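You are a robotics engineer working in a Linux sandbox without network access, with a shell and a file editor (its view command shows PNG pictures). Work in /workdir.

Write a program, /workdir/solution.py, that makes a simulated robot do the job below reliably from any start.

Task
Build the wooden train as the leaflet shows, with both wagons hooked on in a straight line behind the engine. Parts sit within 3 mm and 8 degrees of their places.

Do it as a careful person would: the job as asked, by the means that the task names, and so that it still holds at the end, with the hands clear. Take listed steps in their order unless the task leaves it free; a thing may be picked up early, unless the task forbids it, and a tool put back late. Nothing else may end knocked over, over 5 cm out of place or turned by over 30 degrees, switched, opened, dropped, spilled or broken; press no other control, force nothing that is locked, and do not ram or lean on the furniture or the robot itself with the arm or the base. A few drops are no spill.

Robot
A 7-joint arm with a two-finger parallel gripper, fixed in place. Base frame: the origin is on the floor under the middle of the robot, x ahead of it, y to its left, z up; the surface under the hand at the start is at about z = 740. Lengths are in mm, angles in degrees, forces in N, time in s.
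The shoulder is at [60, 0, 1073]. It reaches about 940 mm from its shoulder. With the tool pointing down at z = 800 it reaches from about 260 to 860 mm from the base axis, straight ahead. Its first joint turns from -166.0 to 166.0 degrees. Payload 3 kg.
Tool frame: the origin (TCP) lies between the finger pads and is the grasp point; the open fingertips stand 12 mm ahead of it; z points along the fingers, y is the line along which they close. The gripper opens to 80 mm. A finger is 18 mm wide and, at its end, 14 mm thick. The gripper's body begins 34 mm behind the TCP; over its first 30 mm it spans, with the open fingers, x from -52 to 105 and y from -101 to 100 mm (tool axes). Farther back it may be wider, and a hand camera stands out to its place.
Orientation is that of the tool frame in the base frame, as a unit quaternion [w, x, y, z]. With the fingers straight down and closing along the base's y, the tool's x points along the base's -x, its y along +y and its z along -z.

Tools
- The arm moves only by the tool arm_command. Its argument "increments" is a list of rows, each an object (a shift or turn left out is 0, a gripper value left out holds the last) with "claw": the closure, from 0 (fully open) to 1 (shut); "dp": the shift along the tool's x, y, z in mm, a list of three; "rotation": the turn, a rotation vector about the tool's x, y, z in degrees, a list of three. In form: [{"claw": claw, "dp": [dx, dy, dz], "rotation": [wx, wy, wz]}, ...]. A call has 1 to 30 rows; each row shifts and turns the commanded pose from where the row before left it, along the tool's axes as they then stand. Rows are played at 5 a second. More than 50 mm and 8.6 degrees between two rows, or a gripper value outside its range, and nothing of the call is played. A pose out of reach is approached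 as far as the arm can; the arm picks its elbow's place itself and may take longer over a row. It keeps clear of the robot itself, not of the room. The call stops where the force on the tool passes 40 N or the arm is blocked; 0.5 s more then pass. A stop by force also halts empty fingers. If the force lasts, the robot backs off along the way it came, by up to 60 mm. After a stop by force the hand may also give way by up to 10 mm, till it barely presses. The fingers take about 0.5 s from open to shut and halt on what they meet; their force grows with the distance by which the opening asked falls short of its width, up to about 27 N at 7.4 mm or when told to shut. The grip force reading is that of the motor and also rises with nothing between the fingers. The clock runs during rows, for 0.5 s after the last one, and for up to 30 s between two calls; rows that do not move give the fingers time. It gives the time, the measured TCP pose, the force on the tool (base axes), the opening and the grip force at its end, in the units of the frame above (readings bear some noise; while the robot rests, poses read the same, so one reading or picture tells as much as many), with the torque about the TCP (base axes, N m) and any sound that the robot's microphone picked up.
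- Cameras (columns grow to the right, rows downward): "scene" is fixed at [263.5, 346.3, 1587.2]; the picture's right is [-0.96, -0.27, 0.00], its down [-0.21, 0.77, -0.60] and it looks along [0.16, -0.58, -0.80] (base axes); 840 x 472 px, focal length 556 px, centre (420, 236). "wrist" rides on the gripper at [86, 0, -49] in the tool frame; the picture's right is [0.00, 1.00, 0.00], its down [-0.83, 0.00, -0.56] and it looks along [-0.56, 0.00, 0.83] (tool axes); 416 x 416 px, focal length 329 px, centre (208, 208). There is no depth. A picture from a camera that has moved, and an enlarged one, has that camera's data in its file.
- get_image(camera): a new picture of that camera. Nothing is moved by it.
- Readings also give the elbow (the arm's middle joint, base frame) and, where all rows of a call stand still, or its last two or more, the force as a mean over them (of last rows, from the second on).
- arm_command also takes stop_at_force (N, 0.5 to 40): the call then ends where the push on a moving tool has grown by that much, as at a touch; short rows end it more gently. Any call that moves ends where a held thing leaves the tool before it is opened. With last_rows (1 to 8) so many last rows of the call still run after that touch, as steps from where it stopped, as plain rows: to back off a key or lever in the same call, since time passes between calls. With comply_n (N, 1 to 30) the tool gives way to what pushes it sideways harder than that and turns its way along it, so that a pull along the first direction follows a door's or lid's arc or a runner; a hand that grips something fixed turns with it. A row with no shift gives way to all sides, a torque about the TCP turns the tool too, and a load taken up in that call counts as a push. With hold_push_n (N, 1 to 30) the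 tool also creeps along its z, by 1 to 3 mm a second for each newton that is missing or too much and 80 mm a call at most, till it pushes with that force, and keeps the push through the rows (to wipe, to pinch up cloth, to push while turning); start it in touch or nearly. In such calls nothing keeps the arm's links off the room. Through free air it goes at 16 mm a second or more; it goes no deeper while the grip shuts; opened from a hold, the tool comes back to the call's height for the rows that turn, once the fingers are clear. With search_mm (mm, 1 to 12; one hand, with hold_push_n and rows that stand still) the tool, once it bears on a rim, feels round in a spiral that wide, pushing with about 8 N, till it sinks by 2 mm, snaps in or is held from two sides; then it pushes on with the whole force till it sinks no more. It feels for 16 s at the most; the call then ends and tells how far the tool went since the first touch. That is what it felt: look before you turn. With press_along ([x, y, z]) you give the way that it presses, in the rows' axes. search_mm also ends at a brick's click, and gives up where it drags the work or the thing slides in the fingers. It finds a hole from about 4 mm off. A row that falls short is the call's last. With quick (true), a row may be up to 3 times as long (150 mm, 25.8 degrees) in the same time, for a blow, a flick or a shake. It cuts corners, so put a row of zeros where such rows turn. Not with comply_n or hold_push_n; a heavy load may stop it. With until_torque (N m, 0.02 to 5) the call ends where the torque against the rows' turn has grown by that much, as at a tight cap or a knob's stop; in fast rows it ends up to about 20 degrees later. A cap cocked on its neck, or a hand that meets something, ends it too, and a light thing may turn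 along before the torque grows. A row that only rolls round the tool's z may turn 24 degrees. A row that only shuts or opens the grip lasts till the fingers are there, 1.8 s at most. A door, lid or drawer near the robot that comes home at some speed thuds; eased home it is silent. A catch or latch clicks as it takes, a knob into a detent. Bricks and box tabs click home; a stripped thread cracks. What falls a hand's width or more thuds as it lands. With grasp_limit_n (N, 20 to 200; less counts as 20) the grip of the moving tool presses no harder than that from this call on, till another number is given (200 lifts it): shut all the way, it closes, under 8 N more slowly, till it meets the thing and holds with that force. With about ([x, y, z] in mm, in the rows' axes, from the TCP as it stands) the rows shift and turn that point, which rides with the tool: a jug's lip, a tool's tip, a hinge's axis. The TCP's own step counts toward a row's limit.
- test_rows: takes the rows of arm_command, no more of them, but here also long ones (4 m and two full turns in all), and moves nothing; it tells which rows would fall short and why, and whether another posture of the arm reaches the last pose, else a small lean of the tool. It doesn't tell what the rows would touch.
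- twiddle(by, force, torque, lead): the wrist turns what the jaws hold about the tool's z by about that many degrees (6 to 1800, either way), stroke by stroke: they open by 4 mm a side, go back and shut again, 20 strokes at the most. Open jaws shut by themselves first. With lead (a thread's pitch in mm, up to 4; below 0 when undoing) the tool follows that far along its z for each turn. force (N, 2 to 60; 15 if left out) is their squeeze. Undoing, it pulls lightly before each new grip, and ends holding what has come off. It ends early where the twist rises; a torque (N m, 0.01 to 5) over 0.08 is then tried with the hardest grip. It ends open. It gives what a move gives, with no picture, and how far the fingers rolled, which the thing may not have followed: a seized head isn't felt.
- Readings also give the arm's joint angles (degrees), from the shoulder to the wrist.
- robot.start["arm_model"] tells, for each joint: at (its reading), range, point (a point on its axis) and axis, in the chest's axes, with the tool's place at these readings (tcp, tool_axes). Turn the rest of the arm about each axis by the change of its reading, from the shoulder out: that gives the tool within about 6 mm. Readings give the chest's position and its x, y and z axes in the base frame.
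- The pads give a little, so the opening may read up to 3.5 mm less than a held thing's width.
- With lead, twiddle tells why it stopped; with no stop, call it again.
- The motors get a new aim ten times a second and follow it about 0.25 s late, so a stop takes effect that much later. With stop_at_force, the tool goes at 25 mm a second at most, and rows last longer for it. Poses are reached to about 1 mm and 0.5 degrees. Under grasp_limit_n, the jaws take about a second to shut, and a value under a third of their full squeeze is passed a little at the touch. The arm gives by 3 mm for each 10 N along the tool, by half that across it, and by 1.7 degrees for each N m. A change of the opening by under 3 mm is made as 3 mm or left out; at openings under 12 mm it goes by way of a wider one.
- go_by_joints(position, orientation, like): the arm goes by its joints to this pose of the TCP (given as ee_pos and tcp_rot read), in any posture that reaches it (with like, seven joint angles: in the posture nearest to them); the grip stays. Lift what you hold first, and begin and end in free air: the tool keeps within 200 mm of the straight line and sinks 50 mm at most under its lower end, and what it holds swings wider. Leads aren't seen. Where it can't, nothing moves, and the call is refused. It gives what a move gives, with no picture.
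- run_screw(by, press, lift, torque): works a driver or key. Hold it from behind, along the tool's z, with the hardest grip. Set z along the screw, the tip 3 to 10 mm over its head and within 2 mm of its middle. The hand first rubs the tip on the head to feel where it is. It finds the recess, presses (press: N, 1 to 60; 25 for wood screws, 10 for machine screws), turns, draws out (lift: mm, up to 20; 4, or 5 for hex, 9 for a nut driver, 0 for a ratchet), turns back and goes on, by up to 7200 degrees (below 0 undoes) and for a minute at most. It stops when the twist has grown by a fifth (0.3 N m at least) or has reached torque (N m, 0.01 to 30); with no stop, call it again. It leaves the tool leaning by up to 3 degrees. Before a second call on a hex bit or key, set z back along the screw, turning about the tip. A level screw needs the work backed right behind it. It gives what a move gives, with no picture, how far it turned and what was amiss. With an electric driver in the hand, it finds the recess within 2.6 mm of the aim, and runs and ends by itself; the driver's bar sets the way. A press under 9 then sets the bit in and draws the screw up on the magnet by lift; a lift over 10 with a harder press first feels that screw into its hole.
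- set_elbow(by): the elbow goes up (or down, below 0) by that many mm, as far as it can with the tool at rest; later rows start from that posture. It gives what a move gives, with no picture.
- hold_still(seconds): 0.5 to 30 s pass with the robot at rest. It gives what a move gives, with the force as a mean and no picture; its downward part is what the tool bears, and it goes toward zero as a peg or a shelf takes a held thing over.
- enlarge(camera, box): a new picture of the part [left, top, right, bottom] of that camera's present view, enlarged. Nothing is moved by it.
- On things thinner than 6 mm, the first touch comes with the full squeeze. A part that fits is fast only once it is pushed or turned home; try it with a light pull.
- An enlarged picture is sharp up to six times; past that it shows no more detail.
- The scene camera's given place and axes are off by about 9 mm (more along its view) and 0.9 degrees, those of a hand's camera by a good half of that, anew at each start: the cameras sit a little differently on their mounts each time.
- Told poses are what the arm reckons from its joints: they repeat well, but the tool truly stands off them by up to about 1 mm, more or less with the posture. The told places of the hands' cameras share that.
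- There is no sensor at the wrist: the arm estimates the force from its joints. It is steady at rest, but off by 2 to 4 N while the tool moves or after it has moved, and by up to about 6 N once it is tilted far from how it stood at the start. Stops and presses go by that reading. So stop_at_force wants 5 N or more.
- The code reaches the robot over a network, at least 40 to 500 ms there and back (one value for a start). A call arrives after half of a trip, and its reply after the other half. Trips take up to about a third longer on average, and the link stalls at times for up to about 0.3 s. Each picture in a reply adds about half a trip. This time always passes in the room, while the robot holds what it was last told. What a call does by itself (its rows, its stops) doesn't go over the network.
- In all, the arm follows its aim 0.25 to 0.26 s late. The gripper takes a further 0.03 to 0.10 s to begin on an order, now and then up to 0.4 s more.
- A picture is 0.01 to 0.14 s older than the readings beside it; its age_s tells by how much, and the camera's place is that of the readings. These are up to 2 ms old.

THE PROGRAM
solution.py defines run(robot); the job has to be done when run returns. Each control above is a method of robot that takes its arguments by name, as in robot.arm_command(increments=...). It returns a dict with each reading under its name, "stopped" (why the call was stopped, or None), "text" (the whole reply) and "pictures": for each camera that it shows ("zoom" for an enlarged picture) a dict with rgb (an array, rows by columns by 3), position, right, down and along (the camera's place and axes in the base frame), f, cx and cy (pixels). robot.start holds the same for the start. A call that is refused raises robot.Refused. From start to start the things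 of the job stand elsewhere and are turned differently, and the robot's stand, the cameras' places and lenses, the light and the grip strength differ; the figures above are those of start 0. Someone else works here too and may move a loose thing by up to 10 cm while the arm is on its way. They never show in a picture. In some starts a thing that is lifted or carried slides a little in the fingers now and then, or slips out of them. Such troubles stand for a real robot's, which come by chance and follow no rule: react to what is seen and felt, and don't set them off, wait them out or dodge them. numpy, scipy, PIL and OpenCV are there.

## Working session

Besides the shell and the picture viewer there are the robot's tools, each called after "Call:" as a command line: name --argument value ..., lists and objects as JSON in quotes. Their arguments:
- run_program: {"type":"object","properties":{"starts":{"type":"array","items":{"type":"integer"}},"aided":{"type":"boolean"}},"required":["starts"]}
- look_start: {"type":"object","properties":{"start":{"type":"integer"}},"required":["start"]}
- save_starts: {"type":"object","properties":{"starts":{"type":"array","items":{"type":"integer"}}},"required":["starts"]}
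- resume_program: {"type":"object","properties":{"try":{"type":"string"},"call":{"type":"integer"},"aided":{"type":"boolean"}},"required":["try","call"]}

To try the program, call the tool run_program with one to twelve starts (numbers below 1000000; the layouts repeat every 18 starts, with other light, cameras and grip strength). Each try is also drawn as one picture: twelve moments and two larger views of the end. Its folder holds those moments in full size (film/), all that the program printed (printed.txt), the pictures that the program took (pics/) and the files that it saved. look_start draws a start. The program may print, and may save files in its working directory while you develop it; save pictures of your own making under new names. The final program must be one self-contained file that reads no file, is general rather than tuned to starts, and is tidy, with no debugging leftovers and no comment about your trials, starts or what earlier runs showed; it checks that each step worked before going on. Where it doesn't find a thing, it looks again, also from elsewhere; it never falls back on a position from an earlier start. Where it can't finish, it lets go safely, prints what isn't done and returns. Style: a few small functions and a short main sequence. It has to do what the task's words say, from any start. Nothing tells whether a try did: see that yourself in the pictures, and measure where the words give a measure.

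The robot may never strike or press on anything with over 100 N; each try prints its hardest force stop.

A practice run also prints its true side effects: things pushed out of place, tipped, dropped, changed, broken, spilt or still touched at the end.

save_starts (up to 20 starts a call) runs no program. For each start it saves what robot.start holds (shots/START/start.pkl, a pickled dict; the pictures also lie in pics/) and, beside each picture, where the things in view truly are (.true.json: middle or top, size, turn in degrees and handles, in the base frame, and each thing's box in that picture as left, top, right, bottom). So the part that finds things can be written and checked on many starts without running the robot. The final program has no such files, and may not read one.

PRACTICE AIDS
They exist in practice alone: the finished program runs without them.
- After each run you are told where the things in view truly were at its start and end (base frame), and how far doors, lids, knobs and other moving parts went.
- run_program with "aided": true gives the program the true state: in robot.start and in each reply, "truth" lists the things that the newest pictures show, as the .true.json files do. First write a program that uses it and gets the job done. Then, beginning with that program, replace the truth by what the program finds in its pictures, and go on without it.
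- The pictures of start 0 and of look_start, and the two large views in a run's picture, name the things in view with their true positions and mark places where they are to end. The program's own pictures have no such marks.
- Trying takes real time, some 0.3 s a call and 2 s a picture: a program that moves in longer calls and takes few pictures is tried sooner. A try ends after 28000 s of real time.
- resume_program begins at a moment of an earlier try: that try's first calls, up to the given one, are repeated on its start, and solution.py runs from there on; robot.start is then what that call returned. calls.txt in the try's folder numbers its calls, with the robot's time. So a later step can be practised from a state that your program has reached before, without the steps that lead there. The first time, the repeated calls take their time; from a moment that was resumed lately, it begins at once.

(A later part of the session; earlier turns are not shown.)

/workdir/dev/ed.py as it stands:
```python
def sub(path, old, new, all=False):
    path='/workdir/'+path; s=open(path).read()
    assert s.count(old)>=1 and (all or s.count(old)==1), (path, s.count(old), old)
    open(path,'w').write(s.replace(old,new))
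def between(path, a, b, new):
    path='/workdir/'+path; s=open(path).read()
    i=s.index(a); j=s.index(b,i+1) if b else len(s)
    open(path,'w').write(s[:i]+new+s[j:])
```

```bash
cd /workdir && grep -E "MOVE|TROUBLE|STOP|LOST|SOUND" runs/012_start9/log.txt | cut -c1-190; grep -E -B12 -m1 "TROUBLE the goods" runs/012_start9/log.txt | cut -c1-170; echo; grep -E "MOVE|TROUBLE|STOP|LOST|SOUND" runs/012_start1/log.txt | cut -c1-190;  grep -E -A32 "MOVE 4" runs/012_start1/log.txt | cut -c1-170
```

```text
[34 t56] MOVE 0 boiler seat cost 21 grip [0.0, 0.0, 26.0] 44 from [3.0, 390.0, 766.0, 26.0, -11.0, -5.0] to [-0.0, 618.0, 796.0, 68.0, -4.0, -11.0]
[52 t95] MOVE 1 cab seat cost 4 grip [0.0, 0.0, 36.0] 50 from [-9.0, 740.0, 776.0, 110.0, 0.0, -0.0] to [-5.0, 600.0, 805.0, 73.0, 0.0, 0.0]
[70 t123] MOVE 2 roof seat cost 11 grip [0.0, 0.0, 14.0] 42 from [-11.0, 467.0, 754.0, 16.0, 0.0, -0.0] to [-5.0, 600.0, 828.0, -17.0, 0.0, 0.0]
[84 t144] STOPPED arm_command stopped in row 3: the force on the tool changed by as much as was asked; the commanded pose now lies on the row's line, as far along as the tool got [-2.5, 4.0,
[84 t147] TROUBLE the arm stopped: stopped in row 3: the force on the tool changed by as much as was asked; the commanded pose now lies on the row's line, as far along as the tool got v36 [0
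[91 t162] MOVE 2 roof seat cost 16 grip [-1.0, -0.0, 12.0] 42 from [-4.0, 594.0, 993.0, -72.0, -6.0, 19.0] to [-5.0, 601.0, 826.0, -16.0, -0.0, -0.0]
[100 t175] MOVE 3 dome seat cost 34 grip [0.0, 0.0, 26.0] 22 from [12.0, 563.0, 766.0, 63.0, 0.0, -0.0] to [-2.0, 614.0, 821.0, 69.0, 0.0, -0.0]
[118 t202] MOVE 4 chimney seat cost 8 grip [0.0, 0.0, 37.0] 24 from [-4.0, 774.0, 777.0, 21.0, -0.0, -0.0] to [1.0, 625.0, 832.0, 66.0, 0.0, -0.0]
[140 t233] MOVE 5 goods wagon seat cost 13 grip [0.0, 0.0, 60.0] 10 from [-37.0, 784.0, 800.0, 155.0, 11.0, -5.0] to [-16.0, 575.0, 799.0, 114.0, 5.0, -11.0]
[160 t266] MOVE 6 orange block seat cost 27 grip [0.0, 0.0, 25.0] 40 from [-43.0, 572.0, 765.0, 41.0, 0.0, -0.0] to [-14.0, 582.0, 795.0, 83.0, 0.0, -0.0]
[178 t297] MOVE 7 white ring seat cost 30 grip [0.0, 0.0, 25.0] 34 from [-17.0, 645.0, 765.0, 167.0, -0.0, -0.0] to [-20.0, 578.0, 795.0, 88.0, 0.0, 0.0]
[196 t329] MOVE 8 yellow ring seat cost 4 grip [0.0, 0.0, 25.0] 34 from [-47.0, 667.0, 765.0, 64.0, 0.0, 0.0] to [-12.0, 586.0, 818.0, 66.0, 0.0, 0.0]
[214 t356] MOVE 9 teal block seat cost 5 grip [0.0, 0.0, 25.0] 40 from [2.0, 725.0, 765.0, 148.0, 0.0, 0.0] to [-18.0, 580.0, 818.0, 86.0, 0.0, 0.0]
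[233 t388] MOVE 10 plank seat cost 15 grip [0.0, 0.0, 14.0] 40 from [15.0, 465.0, 754.0, 3.0, -0.0, -0.0] to [-16.0, 582.0, 829.0, 84.0, 0.0, 0.0]
[251 t415] MOVE 11 milk wagon seat cost 0 grip [0.0, 0.0, 24.0] 52 from [-44.0, 746.0, 764.0, 128.0, 0.0, 0.0] to [-31.0, 586.0, 763.0, 99.0, 0.0, 0.0]
[262 t434] TROUBLE the goods wagon is not where it was v106 [0.0] [0.0]
[270 t456] MOVE 11 milk wagon seat cost 0 grip [-1.0, 0.0, 25.0] 52 from [-29.0, 579.0, 993.0, -72.0, -6.0, 19.0] to [-31.0, 586.0, 764.0, 99.0, -0.0, 1.0]
[273 t466] TROUBLE the goods wagon is not where it was v110 [0.0] [0.0]
[280 t485] MOVE 11 milk wagon seat cost 0 grip [-1.0, 0.0, 25.0] 52 from [-29.0, 579.0, 993.0, -72.0, -6.0, 19.0] to [-31.0, 586.0, 764.0, 99.0, -0.0, 1.0]
[283 t495] TROUBLE the goods wagon is not where it was v114 [0.0] [0.0]
[290 t515] MOVE 11 milk wagon seat cost 0 grip [-1.0, 0.0, 25.0] 52 from [-29.0, 580.0, 994.0, -72.0, -6.0, 19.0] to [-31.0, 586.0, 764.0, 99.0, -0.0, 1.0]
[293 t525] TROUBLE the goods wagon is not where it was v118 [0.0] [0.0]
[251 t415] MOVE 11 milk wagon seat cost 0 grip [0.0, 0.0, 24.0] 52 from [-44.0, 746.0, 764.0, 128.0, 0.0, 0.0] to [-31.0, 586.0, 763.0, 99.0, 0.0, 0.0]
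[252 t417]   jaws 65 64.4 0.0
[253 t421]   travel [-44.0, 746.0, 859.0, 128.0, 0.0, 0.0] err [0.1, 0.9, 0.0, -0.1, -0.2, 0.3] j [-32.7, 50.9, -15.5, 74.4, 14.4, 56.8, -134.3]
[254 t421]   locate milk wagon v[103] [-0.4, 0.2, 0.0, -0.1, -0.1, -0.2] sup [0.75, 0.69] ov [0.92, 0.91] sh 0.96
[255 t423]   move [-0.4, -0.2, 55.0, -0.1, 0.1, 0.2] err [0.3, 0.9, -1.0, -0.0, -0.3, 0.1] F [-2.6, 4.0, 0.8] 
[256 t423]   locate milk wagon v[103, 104] [-0.0, -0.3, 0.2, -0.1, 0.2, -0.0] sup [0.76, 0.67] ov [0.92, 0.89] sh 0.98
[257 t426]   descend 39.8 fix [0.0, 0.2, -0.2, -0.1, -0.2, 0.0] err [-0.3, 0.7, -0.7, 0.1, -0.0, 0.1] F [-2.6, 3.7, -0.5]
[258 t428]   jaws 0 51.8 39.9
[259 t430]   move [-0.1, 0.1, -45.0, -0.0, -0.0, 0.0] err [-0.4, 0.6, -0.3, 0.0, -0.2, 0.1] F [-0.8, 5.3, -3.3] 
[260 t430]   hold v105 [0.9, 0.6, 0.7, 0.1, 0.1, 0.1] sup 0.73/0.73 n 27 sh 0.54 w 51.8
[261 t434]   travel [-31.0, 586.0, 848.0, 99.0, -0.0, 0.0] err [-0.0, 0.8, -0.3, 0.0, -0.0, 0.2] j [-14.2, 26.5, -16.7, 119.3, 13.0, 36.0, -107.7]
[262 t434]   hold v106 [0.0, 0.0, -0.0, -0.0, -0.1, 0.0] sup 0.75/0.75 n 27 sh 0.56 w 51.8
[262 t434] TROUBLE the goods wagon is not where it was v106 [0.0] [0.0]

[34 t53] MOVE 0 boiler seat cost 5 grip [0.0, 0.0, 26.0] 44 from [21.0, 561.0, 766.0, -11.0, 0.0, -0.0] to [-11.0, 507.0, 796.0, -69.0, 0.0, -0.0]
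[53 t94] MOVE 1 cab seat cost 12 grip [0.0, 0.0, 36.0] 50 from [-17.0, 644.0, 776.0, 13.0, 0.0, 0.0] to [-17.0, 530.0, 807.0, -63.0, -0.0, 0.0]
[71 t121] MOVE 2 roof seat cost 21 grip [0.0, 0.0, 16.0] 42 from [26.0, 374.0, 756.0, 61.0, -6.0, -10.0] to [-17.0, 529.0, 830.0, 27.0, -11.0, -5.0]
[90 t150] MOVE 3 dome seat cost 35 grip [0.0, 0.0, 26.0] 22 from [-28.0, 606.0, 766.0, 117.0, 0.0, -0.0] to [-13.0, 513.0, 821.0, 113.0, 0.0, 0.0]
[110 t173] STOPPED arm_command stopped in row 3: the force on the tool changed by as much as was asked; the commanded pose now lies on the row's line, as far along as the tool got [-0.7, -0.
[110 t175] TROUBLE the arm stopped: stopped in row 3: the force on the tool changed by as much as was asked; the commanded pose now lies on the row's line, as far along as the tool got v46 [
[117 t192] MOVE 3 dome seat cost 32 grip [-0.0, 0.0, 26.0] 22 from [-11.0, 511.0, 994.0, -72.0, -6.0, 19.0] to [-13.0, 513.0, 822.0, -67.0, 1.0, -1.0]
[126 t203] MOVE 4 chimney seat cost 15 grip [0.0, 0.0, 37.0] 24 from [-8.0, 389.0, 777.0, 112.0, 4.0, -11.0] to [-9.0, 501.0, 834.0, 109.0, 4.0, -11.0]
[145 t228] SOUND heard: thud
[147 t231] MOVE 5 goods wagon seat cost 25 grip [0.0, 0.0, 60.0] 10 from [-41.0, 817.0, 800.0, -24.0, 11.0, -5.0] to [-27.0, 593.0, 800.0, -8.0, 12.0, -2.0]
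[158 t252] TROUBLE the engine is not where it was v65 [0.0] [0.0]
[165 t269] MOVE 5 goods wagon seat cost 0 grip [0.0, 0.0, 60.0] 10 from [-26.0, 625.0, 995.0, -72.0, -7.0, 19.0] to [-27.0, 593.0, 800.0, -8.0, 13.0, -1.0]
[167 t275] TROUBLE the engine is not where it was v69 [0.0] [0.0]
[174 t292] MOVE 5 goods wagon seat cost 0 grip [0.0, 0.0, 60.0] 10 from [-26.0, 625.0, 995.0, -71.0, -6.0, 19.0] to [-27.0, 593.0, 800.0, -8.0, 13.0, -1.0]
[176 t298] TROUBLE the engine is not where it was v73 [0.0] [0.0]
[183 t315] MOVE 5 goods wagon seat cost 0 grip [0.0, 0.0, 60.0] 10 from [-26.0, 625.0, 996.0, -71.0, -6.0, 19.0] to [-27.0, 593.0, 800.0, -8.0, 13.0, -1.0]
[185 t321] TROUBLE the engine is not where it was v77 [0.0] [0.0]
[126 t203] MOVE 4 chimney seat cost 15 grip [0.0, 0.0, 37.0] 24 from [-8.0, 389.0, 777.0, 112.0, 4.0, -11.0] to [-9.0, 501.0, 834.0, 109.0, 4.0, -11.0]
[127 t204]   jaws 37 38.0 0.1
[129 t212]   travel [-8.0, 389.0, 862.0, 112.0, 4.0, -11.0] err [1.6, 0.5, -1.0, -0.1, -0.2, -0.3] j [-31.2, -1.9, 22.3, 159.3, -30.2, 20.6, -84.6]
[130 t212]   locate chimney v[54] [0.6, 0.6, -0.7, -0.0, 0.0, -0.1] sup [0.94] ov [0.88] sh 1.00
[131 t214]   move [-12.2, 0.6, 54.3, -0.0, 0.0, 0.1] err [1.4, 0.8, -1.0, -0.1, -0.2, -0.3] F [-2.0, -0.1, 0.0] 
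[132 t214]   locate chimney v[54, 55] [0.2, -0.1, -0.4, -0.0, 0.0, -1.5] sup [0.84] ov [0.9] sh 1.00
[133 t215]   move [-0.3, -0.1, 0.3, -0.3, 0.0, 1.5] err [1.6, 0.9, -1.0, 0.0, -0.2, -0.4] F [-1.5, 0.1, 0.9] 
[134 t215]   locate chimney v[54, 56] [-0.3, -0.2, 0.2, 0.0, -0.0, -0.1] sup [0.8] ov [0.89] sh 1.00
[135 t218]   descend 30.2 fix [0.3, -0.2, -0.2, -0.0, -0.0, 0.1] err [1.5, 0.9, -0.8, 0.1, -0.2, -0.5] F [-1.3, -0.6, 0.2]
[136 t219]   jaws 0 23.4 28.1
[137 t220]   move [9.4, 0.0, -44.0, -0.0, 0.0, 0.0] err [1.5, 1.1, -0.9, 0.1, -0.2, -0.5] F [-0.5, 0.2, 0.1] 
[138 t220]   hold v57 [-1.0, -0.3, -0.0, 1.7, -0.2, 0.9] sup 0.77/0.73 n 27 sh 0.70 w 23.4
[139 t223]   travel [-6.0, 491.0, 918.0, 106.0, 2.0, -12.0] err [0.9, 0.2, -1.1, -0.0, 0.1, -0.4] j [-26.7, 4.6, 23.1, 138.7, -22.8, 38.3, -86.0]
[140 t223]   hold v58 [-1.5, -0.0, 1.0, 0.2, 0.7, 0.2] sup 0.81/0.81 n 1 sh 0.70 w 23.4
[140 t223]   locate engine v[58] [1.8, 0.6, 0.2, 0.0, -0.3, 0.3] sup [0.7] ov [0.88] sh 0.81
[141 t225]   move [23.8, -2.5, 69.1, -0.1, -0.4, -0.4] err [0.6, 1.1, -0.3, -0.2, -0.1, -0.4] F [-0.4, -0.3, 0.2] 
[142 t225]   hold v59 [-0.5, 0.0, 0.4, 0.0, 0.6, 0.5] sup 0.78/0.78 n 27 sh 0.70 w 23.4
[142 t225]   locate engine v[58, 59] [-0.3, -0.2, -0.8, -0.0, -0.1, -0.2] sup [0.63] ov [0.94] sh 0.80
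[143 t228]   descend 19.7 fix [-0.2, -0.0, 0.4, -0.1, -0.5, -0.3] err [0.8, 0.2, -0.6, -0.4, -0.1, -0.2] F [0.0, 0.1, 1.1]
[144 t228]   hold v60 [-0.1, 0.0, 0.2, -0.1, -0.3, 0.2] sup 0.71/0.69 n 27 sh 0.57 w 23.4
[145 t228] SOUND heard: thud
[145 t229]   jaws 37 37.4 0.2
[146 t231]   move [13.3, 2.6, -67.7, -0.0, 0.0, -0.0] err [0.6, 0.2, -0.9, -0.3, -0.1, -0.2] F [-1.1, -1.2, 0.1] 
[147 t231]   locate engine v[61] [0.7, -0.1, 0.1, 0.1, 0.2, 0.1] sup [0.59] ov [0.77] sh 0.92
[147 t231] MOVE 5 goods wagon seat cost 25 grip [0.0, 0.0, 60.0] 10 from [-41.0, 817.0, 800.0, -24.0, 11.0, -5.0] to [-27.0, 593.0, 800.0, -8.0, 12.0, -2.0]
[148 t233]   jaws 23 23.4 0.1
[149 t240]   travel [-41.0, 817.0, 902.0, -24.0, 11.0, -5.0] err [-0.5, 2.7, -0.1, -0.1, -0.0, -0.3] j [-35.9, 57.3, -6.9, 57.8, 0.9, 54.1, 24.4]
[150 t240]   locate goods wagon v[62] [0.4, -2.2, 0.5, -0.0, -0.0, -0.2] sup [0.82, 0.71] ov [0.9, 0.89] sh 0.86
[151 t242]   move [12.5, -1.8, 53.1, 0.1, -0.0, 0.2] err [-0.4, 2.6, -0.1, -0.2, -0.0, -0.6] F [-1.4, 1.1, 0.3] 
[152 t242]   locate goods wagon v[62, 63] [-0.0, -0.1, 0.2, -0.0, -0.1, -0.0] sup [0.77, 0.61] ov [0.9, 0.88] sh 0.96
[153 t245]   descend 47.0 fix [0.1, 0.0, -0.2, 0.1, -0.1, 0.0] err [-0.3, 1.9, 0.2, -0.2, -0.0, -0.5] F [0.4, 0.0, 0.7]
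[154 t246]   jaws 0 9.7 28.2
[155 t248]   move [-9.4, -0.1, -44.0, 0.0, -0.0, 0.0] err [-0.2, 2.2, -0.1, 0.3, -0.0, -0.7] F [-0.8, 0.4, -0.7] 
```

```bash
cd /workdir && grep -E -B9 -A2 -m1 "STOPPED" runs/012_start9/log.txt | cut -c1-270; echo;  grep -E -B14 -A2 -m1 "STOPPED" runs/012_start1/log.txt | cut -c1-270; OMP_NUM_THREADS=1 K=1.2 C=3 python3 dev/show.py 012_start1 57 59 60 60r 61 46
```

```text
[77 t136]   jaws 0 41.2 40.1
[78 t138]   move [0.1, 0.0, -45.0, -0.0, -0.0, 0.0] err [0.4, -0.8, 0.2, 0.0, -0.0, 0.1] F [-2.3, 2.4, -1.3] 
[79 t138]   hold v34 [0.3, 0.6, -1.6, -0.1, -0.2, 0.1] sup 0.83/0.74 n 27 sh 0.76 w 41.2
[80 t142]   travel [-6.0, 634.0, 906.0, -16.0, -0.0, 0.0] err [-0.1, -0.2, 0.2, -0.1, 0.0, -0.1] j [-7.4, 26.1, 1.1, 108.0, -0.5, 46.0, 15.7]
[81 t142]   hold v35 [-0.1, -0.0, 0.0, -0.1, -0.2, -0.0] sup 0.86/0.86 n 1 sh 0.57 w 41.2
[81 t142]   locate engine v[35] [-0.6, 0.0, -0.8, 0.1, -0.1, 0.0] sup [0.74] ov [0.93] sh 1.00
[82 t144]   move [35.0, 0.8, 64.8, 0.2, 0.1, -0.0] err [0.2, -0.5, -0.0, -0.3, -0.1, -0.1] F [1.2, 5.2, -0.6] 
[83 t144]   hold v36 [0.1, 0.1, -0.0, 0.2, -0.1, -0.0] sup 0.88/0.88 n 1 sh 0.57 w 41.2
[83 t144]   locate engine v[35, 36] [0.0, -0.1, 0.4, -0.1, -0.0, -0.0] sup [0.61] ov [0.88] sh 1.00
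[84 t144] STOPPED arm_command stopped in row 3: the force on the tool changed by as much as was asked; the commanded pose now lies on the row's line, as far along as the tool got [-2.5, 4.0, 1.6] 41.2
[84 t147]   descend 14.9 fix [-0.1, -0.0, -0.4, -0.2, 0.1, 0.0] err [0.4, -0.6, -0.4, 0.0, -0.2, -0.1] F [-2.5, 4.0, 1.6]
[84 t147] TROUBLE the arm stopped: stopped in row 3: the force on the tool changed by as much as was asked; the commanded pose now lies on the row's line, as far along as the tool got v36 [0.61] [0.88]

[101 t167]   hold v42 [-1.3, -0.2, 0.9, -0.1, 0.2, 0.0] sup 0.95/0.95 n 1 sh 0.45 w 21.1
[101 t167]   locate engine v[42] [0.3, -0.3, -0.4, -0.2, -0.0, -0.1] sup [0.72] ov [0.96] sh 0.77
[102 t169]   move [36.2, 0.5, 63.7, -0.1, -0.1, 0.1] err [-0.7, 0.2, 1.5, -0.1, 0.0, 0.1] F [-0.3, -0.2, 0.6] 
[103 t169]   hold v43 [0.0, 0.0, -0.0, -0.2, -3.7, 0.2] sup 0.88/0.88 n 1 sh 0.42 w 21.1
[103 t169]   locate engine v[42, 43] [0.3, 0.2, 0.7, 0.2, -0.3, 0.1] sup [0.71] ov [0.95] sh 0.82
[104 t170]   move [-0.2, 0.1, -0.7, 0.4, 4.0, -0.3] err [-0.9, -0.4, 0.6, 0.2, 0.1, -0.1] F [-1.2, -0.1, -1.0] 
[105 t170]   hold v44 [-0.0, 0.0, 0.1, -0.6, 3.5, -0.1] sup 0.86/0.86 n 1 sh 0.44 w 21.1
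[105 t170]   locate engine v[42, 44] [-0.2, 0.0, -0.2, 0.0, 0.1, 0.1] sup [0.73] ov [0.95] sh 0.83
[106 t172]   move [-0.1, -0.1, 0.1, 0.6, -3.6, 0.0] err [-0.5, -0.4, 0.5, 0.0, -0.2, -0.2] F [-1.2, 0.4, 0.6] 
[107 t172]   hold v45 [-6.8, -0.1, 5.0, 0.7, -0.5, 0.2] sup 0.87/0.80 n 24 sh 0.41 w 21.1
[107 t172]   locate engine v[42, 45] [0.0, -0.0, 0.1, 0.0, -0.0, -0.0] sup [0.7] ov [0.95] sh 0.82
[108 t173]   move [6.7, -0.0, -5.1, -0.7, 0.5, -0.2] err [-0.7, 0.2, 1.2, -0.2, -0.1, 0.0] F [-1.2, -0.1, -0.6] 
[109 t173]   hold v46 [1.6, 0.2, -1.2, 0.4, 0.1, 0.3] sup 0.91/0.91 n 1 sh 0.43 w 21.1
[109 t173]   locate engine v[42, 46] [0.1, 0.0, -0.0, -0.0, 0.0, -0.0] sup [0.71] ov [0.94] sh 0.85
[110 t173] STOPPED arm_command stopped in row 3: the force on the tool changed by as much as was asked; the commanded pose now lies on the row's line, as far along as the tool got [-0.7, -0.2, -0.5] 21.1
[110 t175]   descend 19.7 fix [-1.5, -0.2, 1.2, -0.4, -0.1, -0.3] err [-0.4, -0.2, -9.8, 0.2, 0.0, 0.3] F [-0.7, -0.2, -0.5]
[110 t175] TROUBLE the arm stopped: stopped in row 3: the force on the tool changed by as much as was asked; the commanded pose now lies on the row's line, as far along as the tool got v46 [0.71] [0.94]
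```

View /workdir/dev/a.png

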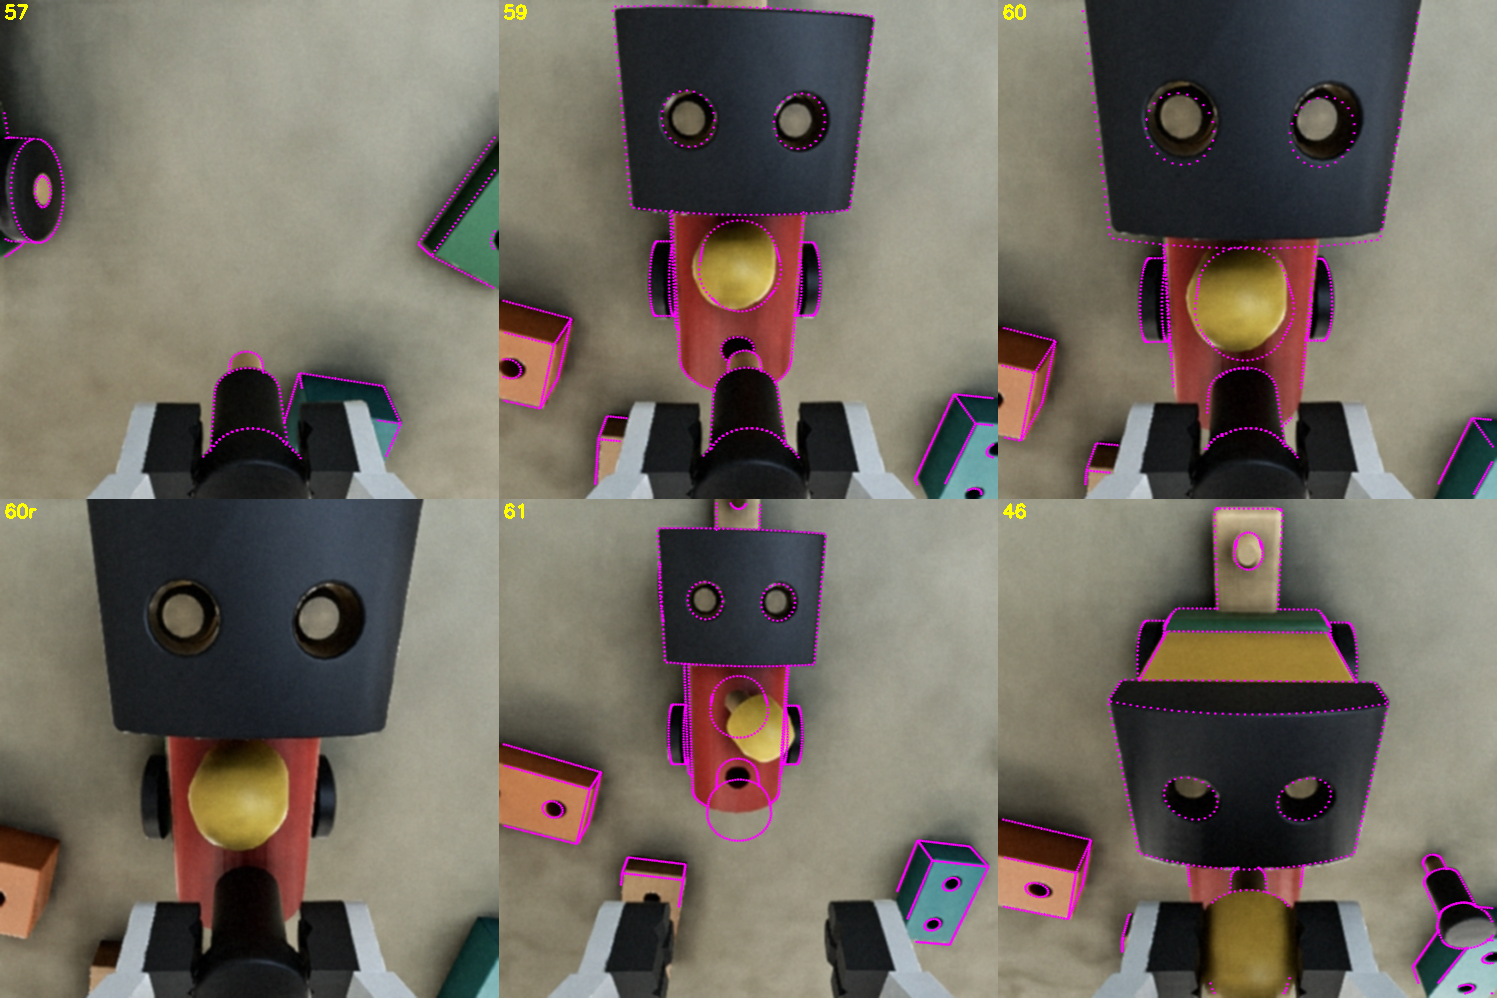

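```bash
cd /workdir && sed -n '/^\[117 /,/^\[126 /p' runs/012_start1/log.txt | cut -c1-170; OMP_NUM_THREADS=1 K=1.0 C=4 python3 dev/show.py 012_start1 41 45r 45 51 52 52r 53 58; ls runs/012_start1/film runs/012_start1 | head -40
```

```text
[117 t192]   hold v49 [-2.6, -0.1, 2.0, -0.2, 1.9, 0.2] sup 1.00/1.00 n 1 sh 0.45 w 21.0
[117 t192] MOVE 3 dome seat cost 32 grip [-0.0, 0.0, 26.0] 22 from [-11.0, 511.0, 994.0, -72.0, -6.0, 19.0] to [-13.0, 513.0, 822.0, -67.0, 1.0, -1.0]
[118 t196]   travel [-16.0, 528.0, 906.0, -63.0, 1.0, -1.0] err [-0.2, 0.5, -0.9, 0.4, -0.0, -0.5] j [-30.1, 11.0, 13.8, 132.2, -6.9, 36.4, 68.3]
[119 t196]   hold v50 [0.1, 0.0, -0.1, 0.0, -1.5, 0.1] sup 1.00/1.00 n 1 sh 0.46 w 21.0
[119 t196]   locate engine v[50] [0.3, -0.8, 0.1, -0.3, 0.3, -0.2] sup [0.74] ov [0.83] sh 0.80
[120 t198]   move [36.1, -1.1, 62.9, 0.2, 1.9, 0.1] err [-0.4, -0.2, -0.7, 0.2, 0.2, -0.3] F [-1.4, 0.7, -0.2] 
[121 t198]   hold v51 [1.7, -0.1, -1.1, -0.3, 0.5, -0.1] sup 0.98/0.98 n 1 sh 0.45 w 21.0
[121 t198]   locate engine v[50, 51] [-1.1, 0.1, 1.3, -0.1, 0.1, 0.0] sup [0.74] ov [0.78] sh 0.80
[122 t200]   descend 19.7 fix [-0.8, 0.3, -0.2, 0.3, -0.4, 0.0] err [-0.3, 0.5, -0.3, 0.3, 0.3, -0.3] F [-1.6, -1.2, 1.3]
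[123 t200]   hold v52 [0.0, 0.0, 0.0, 0.0, -0.0, 0.0] hidden
[124 t201]   jaws 35 35.0 0.0
[125 t203]   move [-0.3, 0.0, -69.0, -0.0, -0.0, -0.0] err [-0.5, 0.1, -0.8, 0.2, -0.0, -0.3] F [-0.7, 0.6, 0.6] 
[126 t203]   locate engine v[53] [0.7, 0.3, -0.5, 0.1, 0.1, -0.1] sup [0.74] ov [0.87] sh 1.00
runs/012_start1:
calls.txt
film
film.png
log.txt
pics
printed.txt
solution.py
views.pkl

runs/012_start1/film:
00_0s.png
01_17s.png
02_45s.png
03_72s.png
04_91s.png
05_112s.png
06_143s.png
07_170s.png
08_203s.png
09_240s.png
10_285s.png
11_324s.png
```

View /workdir/dev/a.png

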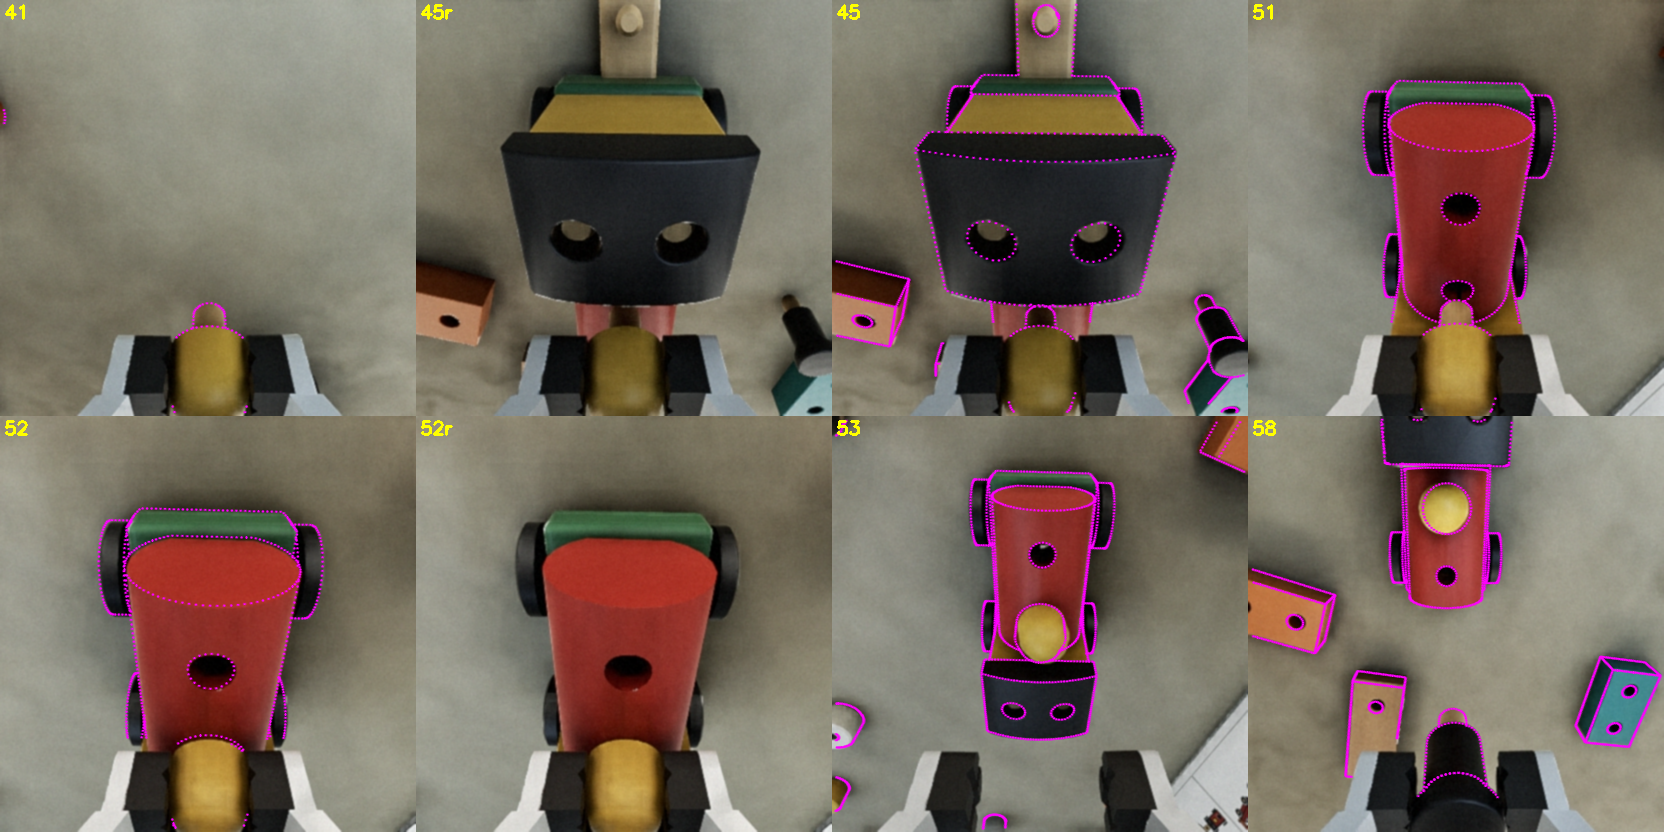

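```bash
cd /workdir && sed -n 141,148p runs/012_start1/calls.txt | cut -c1-200; cat > solution.py <<'EOF'
import numpy as np, cv2
def show(r,tag):
    print(tag, r['t'], r['ee_pos'], r['force'], r['grip_width'], [l for l in r['text'].split('\n') if 'heard' in l])
    for t in r.get('truth',[]):
        if t['name'] in ('toy engine','red boiler block','black chimney','yellow steam dome'): print('  ',t['name'][-7:],t['centre'],t.get('size'),t['yaw'])
def zoom(robot,n):
    p=robot.get_image(camera='scene')['pictures']['scene']
    d=np.array([556,-100,800])-p['position']; u=p['cx']+p['f']*(d@p['right'])/(d@p['along']); v=p['cy']+p['f']*(d@p['down'])/(d@p['along'])
    r=robot.enlarge(camera='scene',box=[int(u-55),int(v-55),int(u+55),int(v+55)]); cv2.imwrite(f'z{n}.png',r['pictures']['zoom']['rgb'][...,::-1]); return r
def run(robot):
    zoom(robot,0); show(robot.get_image(camera='wrist'),'before')
    show(robot.arm_command(increments=[{'claw':1-37/80}]),'open')
    zoom(robot,1); show(robot.get_image(camera='wrist'),'after')
EOF
```

```text
141 225.3 s arm_command
142 225.5 s get_image
143 227.7 s arm_command
144 227.8 s get_image
145 229.4 s arm_command
146 231.0 s arm_command
147 231.3 s get_image
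148 233.1 s arm_command
```

Call:
resume_program --try "runs/012_start1" --call 144 --aided true

```text
start 1: the program crashed; ended at 229 s after 3 calls; force stops 0; side effects: ft chimney is still touched; picture: runs/013_start1/film.png
truly, at the start (base frame, mm): toy engine middle [564.0, -131.0, 787.0], turned -80.0 degrees; red boiler block middle [586.0, 196.0, 760.0], turned -171.0 degrees; black chimney middle [445.0, -56.0, 762.0], turned 53.0 degrees; yellow steam dome middle [596.0, -280.0, 757.0], turned 13.0 degrees; yellow cab block middle [678.0, -184.0, 762.0], turned 176.0 degrees; black cab roof middle [396.0, 166.0, 748.0], turned 176.0 degrees; goods wagon middle [677.0, -534.0, 788.0], turned -110.0 degrees; orange long block middle [669.0, -24.0, 751.0], turned -9.0 degrees; white round block middle [415.0, -293.0, 751.0], turned -163.0 degrees; teal long block middle [391.0, 15.0, 751.0], turned -89.0 degrees; yellow round block middle [387.0, -413.0, 751.0], turned 122.0 degrees; green plank middle [348.0, -139.0, 746.0], turned -106.0 degrees; milk wagon middle [453.0, -585.0, 767.0], turned -59.0 degrees; toy milk churn middle [512.0, -421.0, 763.0], turned -13.0 degrees; toy milk churn middle [347.0, -288.0, 763.0], turned 157.0 degrees; toy milk churn middle [569.0, -458.0, 763.0], turned 34.0 degrees
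truly, at the end (base frame, mm): toy engine middle [564.0, -134.0, 787.0], turned -80.0 degrees; red boiler block middle [558.0, -101.0, 790.0], turned 99.0 degrees; black chimney middle [555.0, -85.0, 821.0], turned 52.0 degrees; yellow steam dome middle [562.0, -118.0, 813.0], turned -157.0 degrees; yellow cab block middle [568.0, -156.0, 792.0], turned 100.0 degrees; black cab roof middle [567.0, -156.0, 821.0], turned 99.0 degrees; goods wagon middle [677.0, -534.0, 788.0], turned -110.0 degrees; orange long block middle [669.0, -24.0, 751.0], turned -9.0 degrees; white round block middle [415.0, -293.0, 751.0], turned -163.0 degrees; teal long block middle [391.0, 15.0, 751.0], turned -89.0 degrees; yellow round block middle [387.0, -413.0, 751.0], turned 122.0 degrees; green plank middle [348.0, -139.0, 746.0], turned -106.0 degrees; milk wagon middle [453.0, -585.0, 767.0], turned -59.0 degrees; toy milk churn middle [512.0, -421.0, 763.0], turned -13.0 degrees; toy milk churn middle [347.0, -288.0, 763.0], turned 157.0 degrees; toy milk churn middle [569.0, -458.0, 763.0], turned 34.0 degrees
Traceback (most recent call last):
  File "solution.py", line 11, in run
    zoom(robot,0); show(robot.get_image(camera='wrist'),'before')
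                   ~~~~^^^^^^^^^^^^^^^^^^^^^^^^^^^^^^^^^^^^^^^^^^
  File "solution.py", line 3, in show
    print(tag, r['t'], r['ee_pos'], r['force'], r['grip_width'], [l for l in r['text'].split('\n') if 'heard' in l])
               ~^^^^^
KeyError: 't'
```

```bash
cd /workdir
sed -i "s/print(tag, r\['t'\], r\['ee_pos'\], r\['force'\], r\['grip_width'\],/print(tag, r.get('t'), r.get('ee_pos'), r.get('force'), r.get('grip_width'),/" solution.py; ls runs/013_start1
```

```text
calls.txt
film
film.png
pics
printed.txt
solution.py
z0.png
```

Call:
resume_program --try "runs/012_start1" --call 144 --aided true

```text
start 1: the program ran to its end; ended at 230 s after 7 calls; force stops 0; side effects: ft dome is still touched; picture: runs/014_start1/film.png
truly, at the start (base frame, mm): toy engine middle [564.0, -131.0, 787.0], turned -80.0 degrees; red boiler block middle [586.0, 196.0, 760.0], turned -171.0 degrees; black chimney middle [445.0, -56.0, 762.0], turned 53.0 degrees; yellow steam dome middle [596.0, -280.0, 757.0], turned 13.0 degrees; yellow cab block middle [678.0, -184.0, 762.0], turned 176.0 degrees; black cab roof middle [396.0, 166.0, 748.0], turned 176.0 degrees; goods wagon middle [677.0, -534.0, 788.0], turned -110.0 degrees; orange long block middle [669.0, -24.0, 751.0], turned -9.0 degrees; white round block middle [415.0, -293.0, 751.0], turned -163.0 degrees; teal long block middle [391.0, 15.0, 751.0], turned -89.0 degrees; yellow round block middle [387.0, -413.0, 751.0], turned 122.0 degrees; green plank middle [348.0, -139.0, 746.0], turned -106.0 degrees; milk wagon middle [453.0, -585.0, 767.0], turned -59.0 degrees; toy milk churn middle [512.0, -421.0, 763.0], turned -13.0 degrees; toy milk churn middle [347.0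, -288.0, 763.0], turned 157.0 degrees; toy milk churn middle [569.0, -458.0, 763.0], turned 34.0 degrees
truly, at the end (base frame, mm): toy engine middle [564.0, -135.0, 787.0], turned -80.0 degrees; red boiler block middle [558.0, -103.0, 790.0], turned 100.0 degrees; black chimney middle [562.0, -257.0, 750.0], turned -1.0 degrees; yellow steam dome middle [565.0, -102.0, 820.0], turned 176.0 degrees; yellow cab block middle [568.0, -157.0, 792.0], turned 100.0 degrees; black cab roof middle [567.0, -157.0, 821.0], turned 100.0 degrees; goods wagon middle [677.0, -534.0, 788.0], turned -110.0 degrees; orange long block middle [669.0, -24.0, 751.0], turned -9.0 degrees; white round block middle [415.0, -293.0, 751.0], turned -163.0 degrees; teal long block middle [391.0, 15.0, 751.0], turned -89.0 degrees; yellow round block middle [387.0, -413.0, 751.0], turned 122.0 degrees; green plank middle [348.0, -139.0, 746.0], turned -106.0 degrees; milk wagon middle [453.0, -585.0, 767.0], turned -59.0 degrees; toy milk churn middle [512.0, -421.0, 763.0], turned -13.0 degrees; toy milk churn middle [347.0, -288.0, 763.0], turned 157.0 degrees; toy milk churn middle [569.0, -458.0, 763.0], turned 34.0 degrees
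before None None None None []
    engine [564.0, -134.0, 787.0] [145.0, 52.0, 71.0] -80.0
   r block [558.0, -101.0, 790.0] [70.0, 44.0, 40.0] 99.0
   chimney [555.0, -85.0, 821.0] [24.0, 24.0, 45.0] 52.0
   am dome [562.0, -118.0, 813.0] [22.0, 22.0, 34.0] -157.0
open 229.5 [554.9, -86.3, 835.6] [0.1, 0.1, 1.0] 37.4 []
    engine [564.0, -135.0, 787.0] [145.0, 52.0, 71.0] -80.0
   r block [558.0, -103.0, 790.0] [70.0, 44.0, 40.0] 100.0
   chimney [565.0, -259.0, 756.0] [24.0, 24.0, 45.0] 6.0
   am dome [565.0, -102.0, 820.0] [22.0, 22.0, 34.0] 176.0
after None None None None []
    engine [564.0, -135.0, 787.0] [145.0, 52.0, 71.0] -80.0
   r block [558.0, -103.0, 790.0] [70.0, 44.0, 40.0] 100.0
   chimney [562.0, -257.0, 750.0] [24.0, 24.0, 45.0] -1.0
   am dome [565.0, -102.0, 820.0] [22.0, 22.0, 34.0] 176.0
```

```bash
cd /workdir && python3 -c "
import cv2,numpy as np
a=[cv2.resize(cv2.imread(f'runs/014_start1/z{i}.png'),(700,700)) for i in (0,1)]
cv2.imwrite('dev/a.png',np.hstack(a))"
```

```text
(no output)
```

View /workdir/dev/a.png

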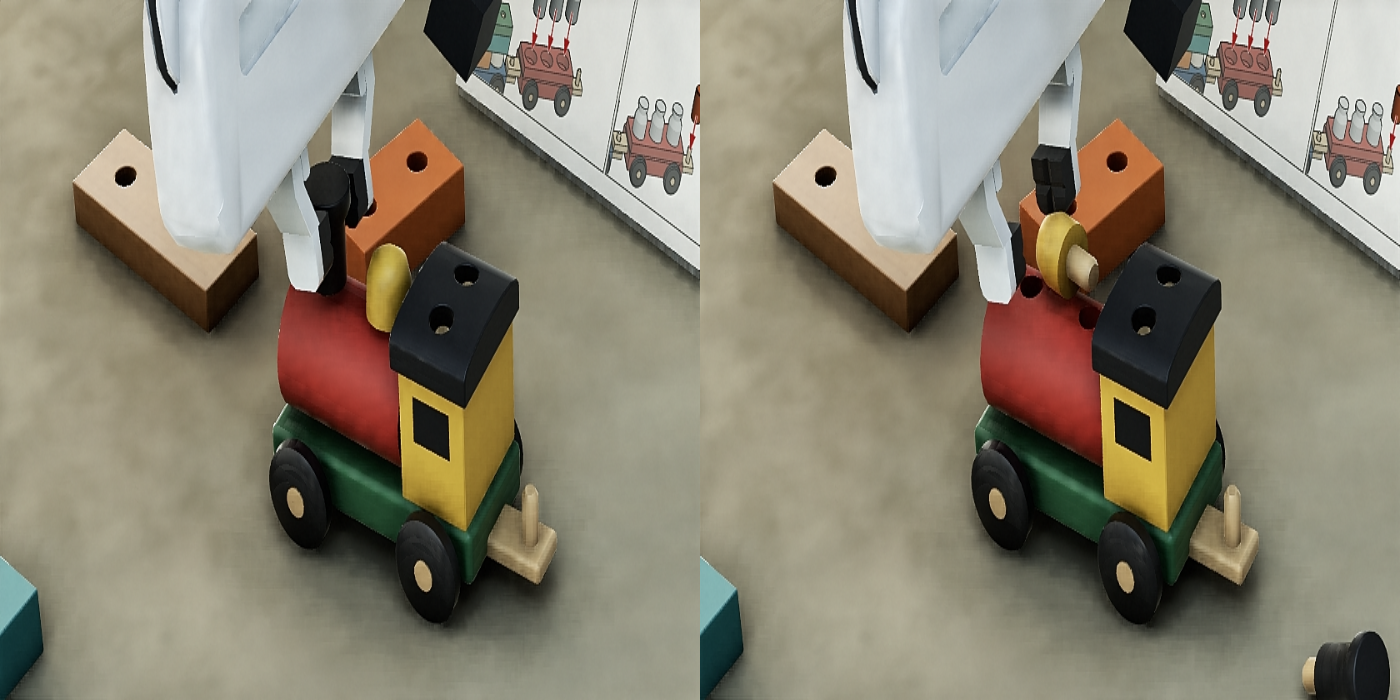

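```bash
cd /workdir && cat > solution.py <<'EOF'
import numpy as np
from scipy.spatial.transform import Rotation
def run(robot):
    r=robot.arm_command(increments=[{}])
    w,x,y,z=r['tcp_rot']; R=Rotation.from_quat([x,y,z,w]).as_matrix()
    def go(v,**k): return robot.arm_command(increments=[{'dp':(R.T@np.array(v,float)).tolist()},{}],**k)
    def where(tag,r):
        T=robot.get_image(camera='wrist')['truth']
        c=[t['centre'] for n in ('black chimney','yellow steam dome') for t in T if t['name']==n]
        print(tag,r['ee_pos'][2],r['force'],c); return len(c)==2 and abs(c[0][2]-819)<5 and abs(c[1][2]-813)<3
    where('down',go((0,0,-3.5)))
    if not where('open',robot.arm_command(increments=[{'claw':1-37/80}])): return
    rng=np.random.default_rng(0)
    for i in range(10):
        robot.arm_command(increments=[{'claw':1}])
        v=np.r_[rng.uniform(-1,1,2),rng.uniform(1,4)]; go(v)
        if not where(f'{v.round(1)}',robot.arm_command(increments=[{'claw':1-37/80}])): return
        go(-v)
EOF
```

```text
(no output)
```

Call:
resume_program --try "runs/012_start1" --call 144 --aided true

```text
start 1: the program ran to its end; ended at 239 s after 14 calls; force stops 0; side effects: none; picture: runs/015_start1/film.png
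truly, at the start (base frame, mm): toy engine middle [564.0, -131.0, 787.0], turned -80.0 degrees; red boiler block middle [586.0, 196.0, 760.0], turned -171.0 degrees; black chimney middle [445.0, -56.0, 762.0], turned 53.0 degrees; yellow steam dome middle [596.0, -280.0, 757.0], turned 13.0 degrees; yellow cab block middle [678.0, -184.0, 762.0], turned 176.0 degrees; black cab roof middle [396.0, 166.0, 748.0], turned 176.0 degrees; goods wagon middle [677.0, -534.0, 788.0], turned -110.0 degrees; orange long block middle [669.0, -24.0, 751.0], turned -9.0 degrees; white round block middle [415.0, -293.0, 751.0], turned -163.0 degrees; teal long block middle [391.0, 15.0, 751.0], turned -89.0 degrees; yellow round block middle [387.0, -413.0, 751.0], turned 122.0 degrees; green plank middle [348.0, -139.0, 746.0], turned -106.0 degrees; milk wagon middle [453.0, -585.0, 767.0], turned -59.0 degrees; toy milk churn middle [512.0, -421.0, 763.0], turned -13.0 degrees; toy milk churn middle [347.0, -288.0, 763.0], turned 157.0 degrees; toy milk churn middle [569.0, -458.0, 763.0], turned 34.0 degrees
truly, at the end (base frame, mm): toy engine middle [564.0, -133.0, 787.0], turned -80.0 degrees; red boiler block middle [558.0, -100.0, 790.0], turned 101.0 degrees; black chimney middle [678.0, -171.0, 751.0], turned 17.0 degrees; yellow steam dome middle [560.0, -117.0, 813.0], turned -150.0 degrees; yellow cab block middle [568.0, -155.0, 792.0], turned 99.0 degrees; black cab roof middle [567.0, -156.0, 821.0], turned 100.0 degrees; goods wagon middle [677.0, -534.0, 788.0], turned -110.0 degrees; orange long block middle [669.0, -24.0, 751.0], turned -9.0 degrees; white round block middle [415.0, -293.0, 751.0], turned -163.0 degrees; teal long block middle [391.0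, 15.0, 751.0], turned -89.0 degrees; yellow round block middle [387.0, -413.0, 751.0], turned 122.0 degrees; green plank middle [348.0, -139.0, 746.0], turned -106.0 degrees; milk wagon middle [453.0, -585.0, 767.0], turned -59.0 degrees; toy milk churn middle [512.0, -421.0, 763.0], turned -13.0 degrees; toy milk churn middle [347.0, -288.0, 763.0], turned 157.0 degrees; toy milk churn middle [569.0, -458.0, 763.0], turned 34.0 degrees
down 833.7 [-0.3, 1.3, 3.1] [[555.0, -85.0, 818.0], [562.0, -118.0, 813.0]]
open 832.3 [-0.7, -0.1, 1.0] [[553.0, -83.0, 818.0], [562.0, -115.0, 813.0]]
[ 0.3 -0.5  1.1] 833.5 [-0.6, 1.5, -0.4] [[553.0, -84.0, 818.0], [559.0, -118.0, 813.0]]
[-1.   0.6  3.7] 836.1 [-0.1, -0.1, 1.1] [[654.0, -154.0, 755.0], [560.0, -117.0, 813.0]]
```

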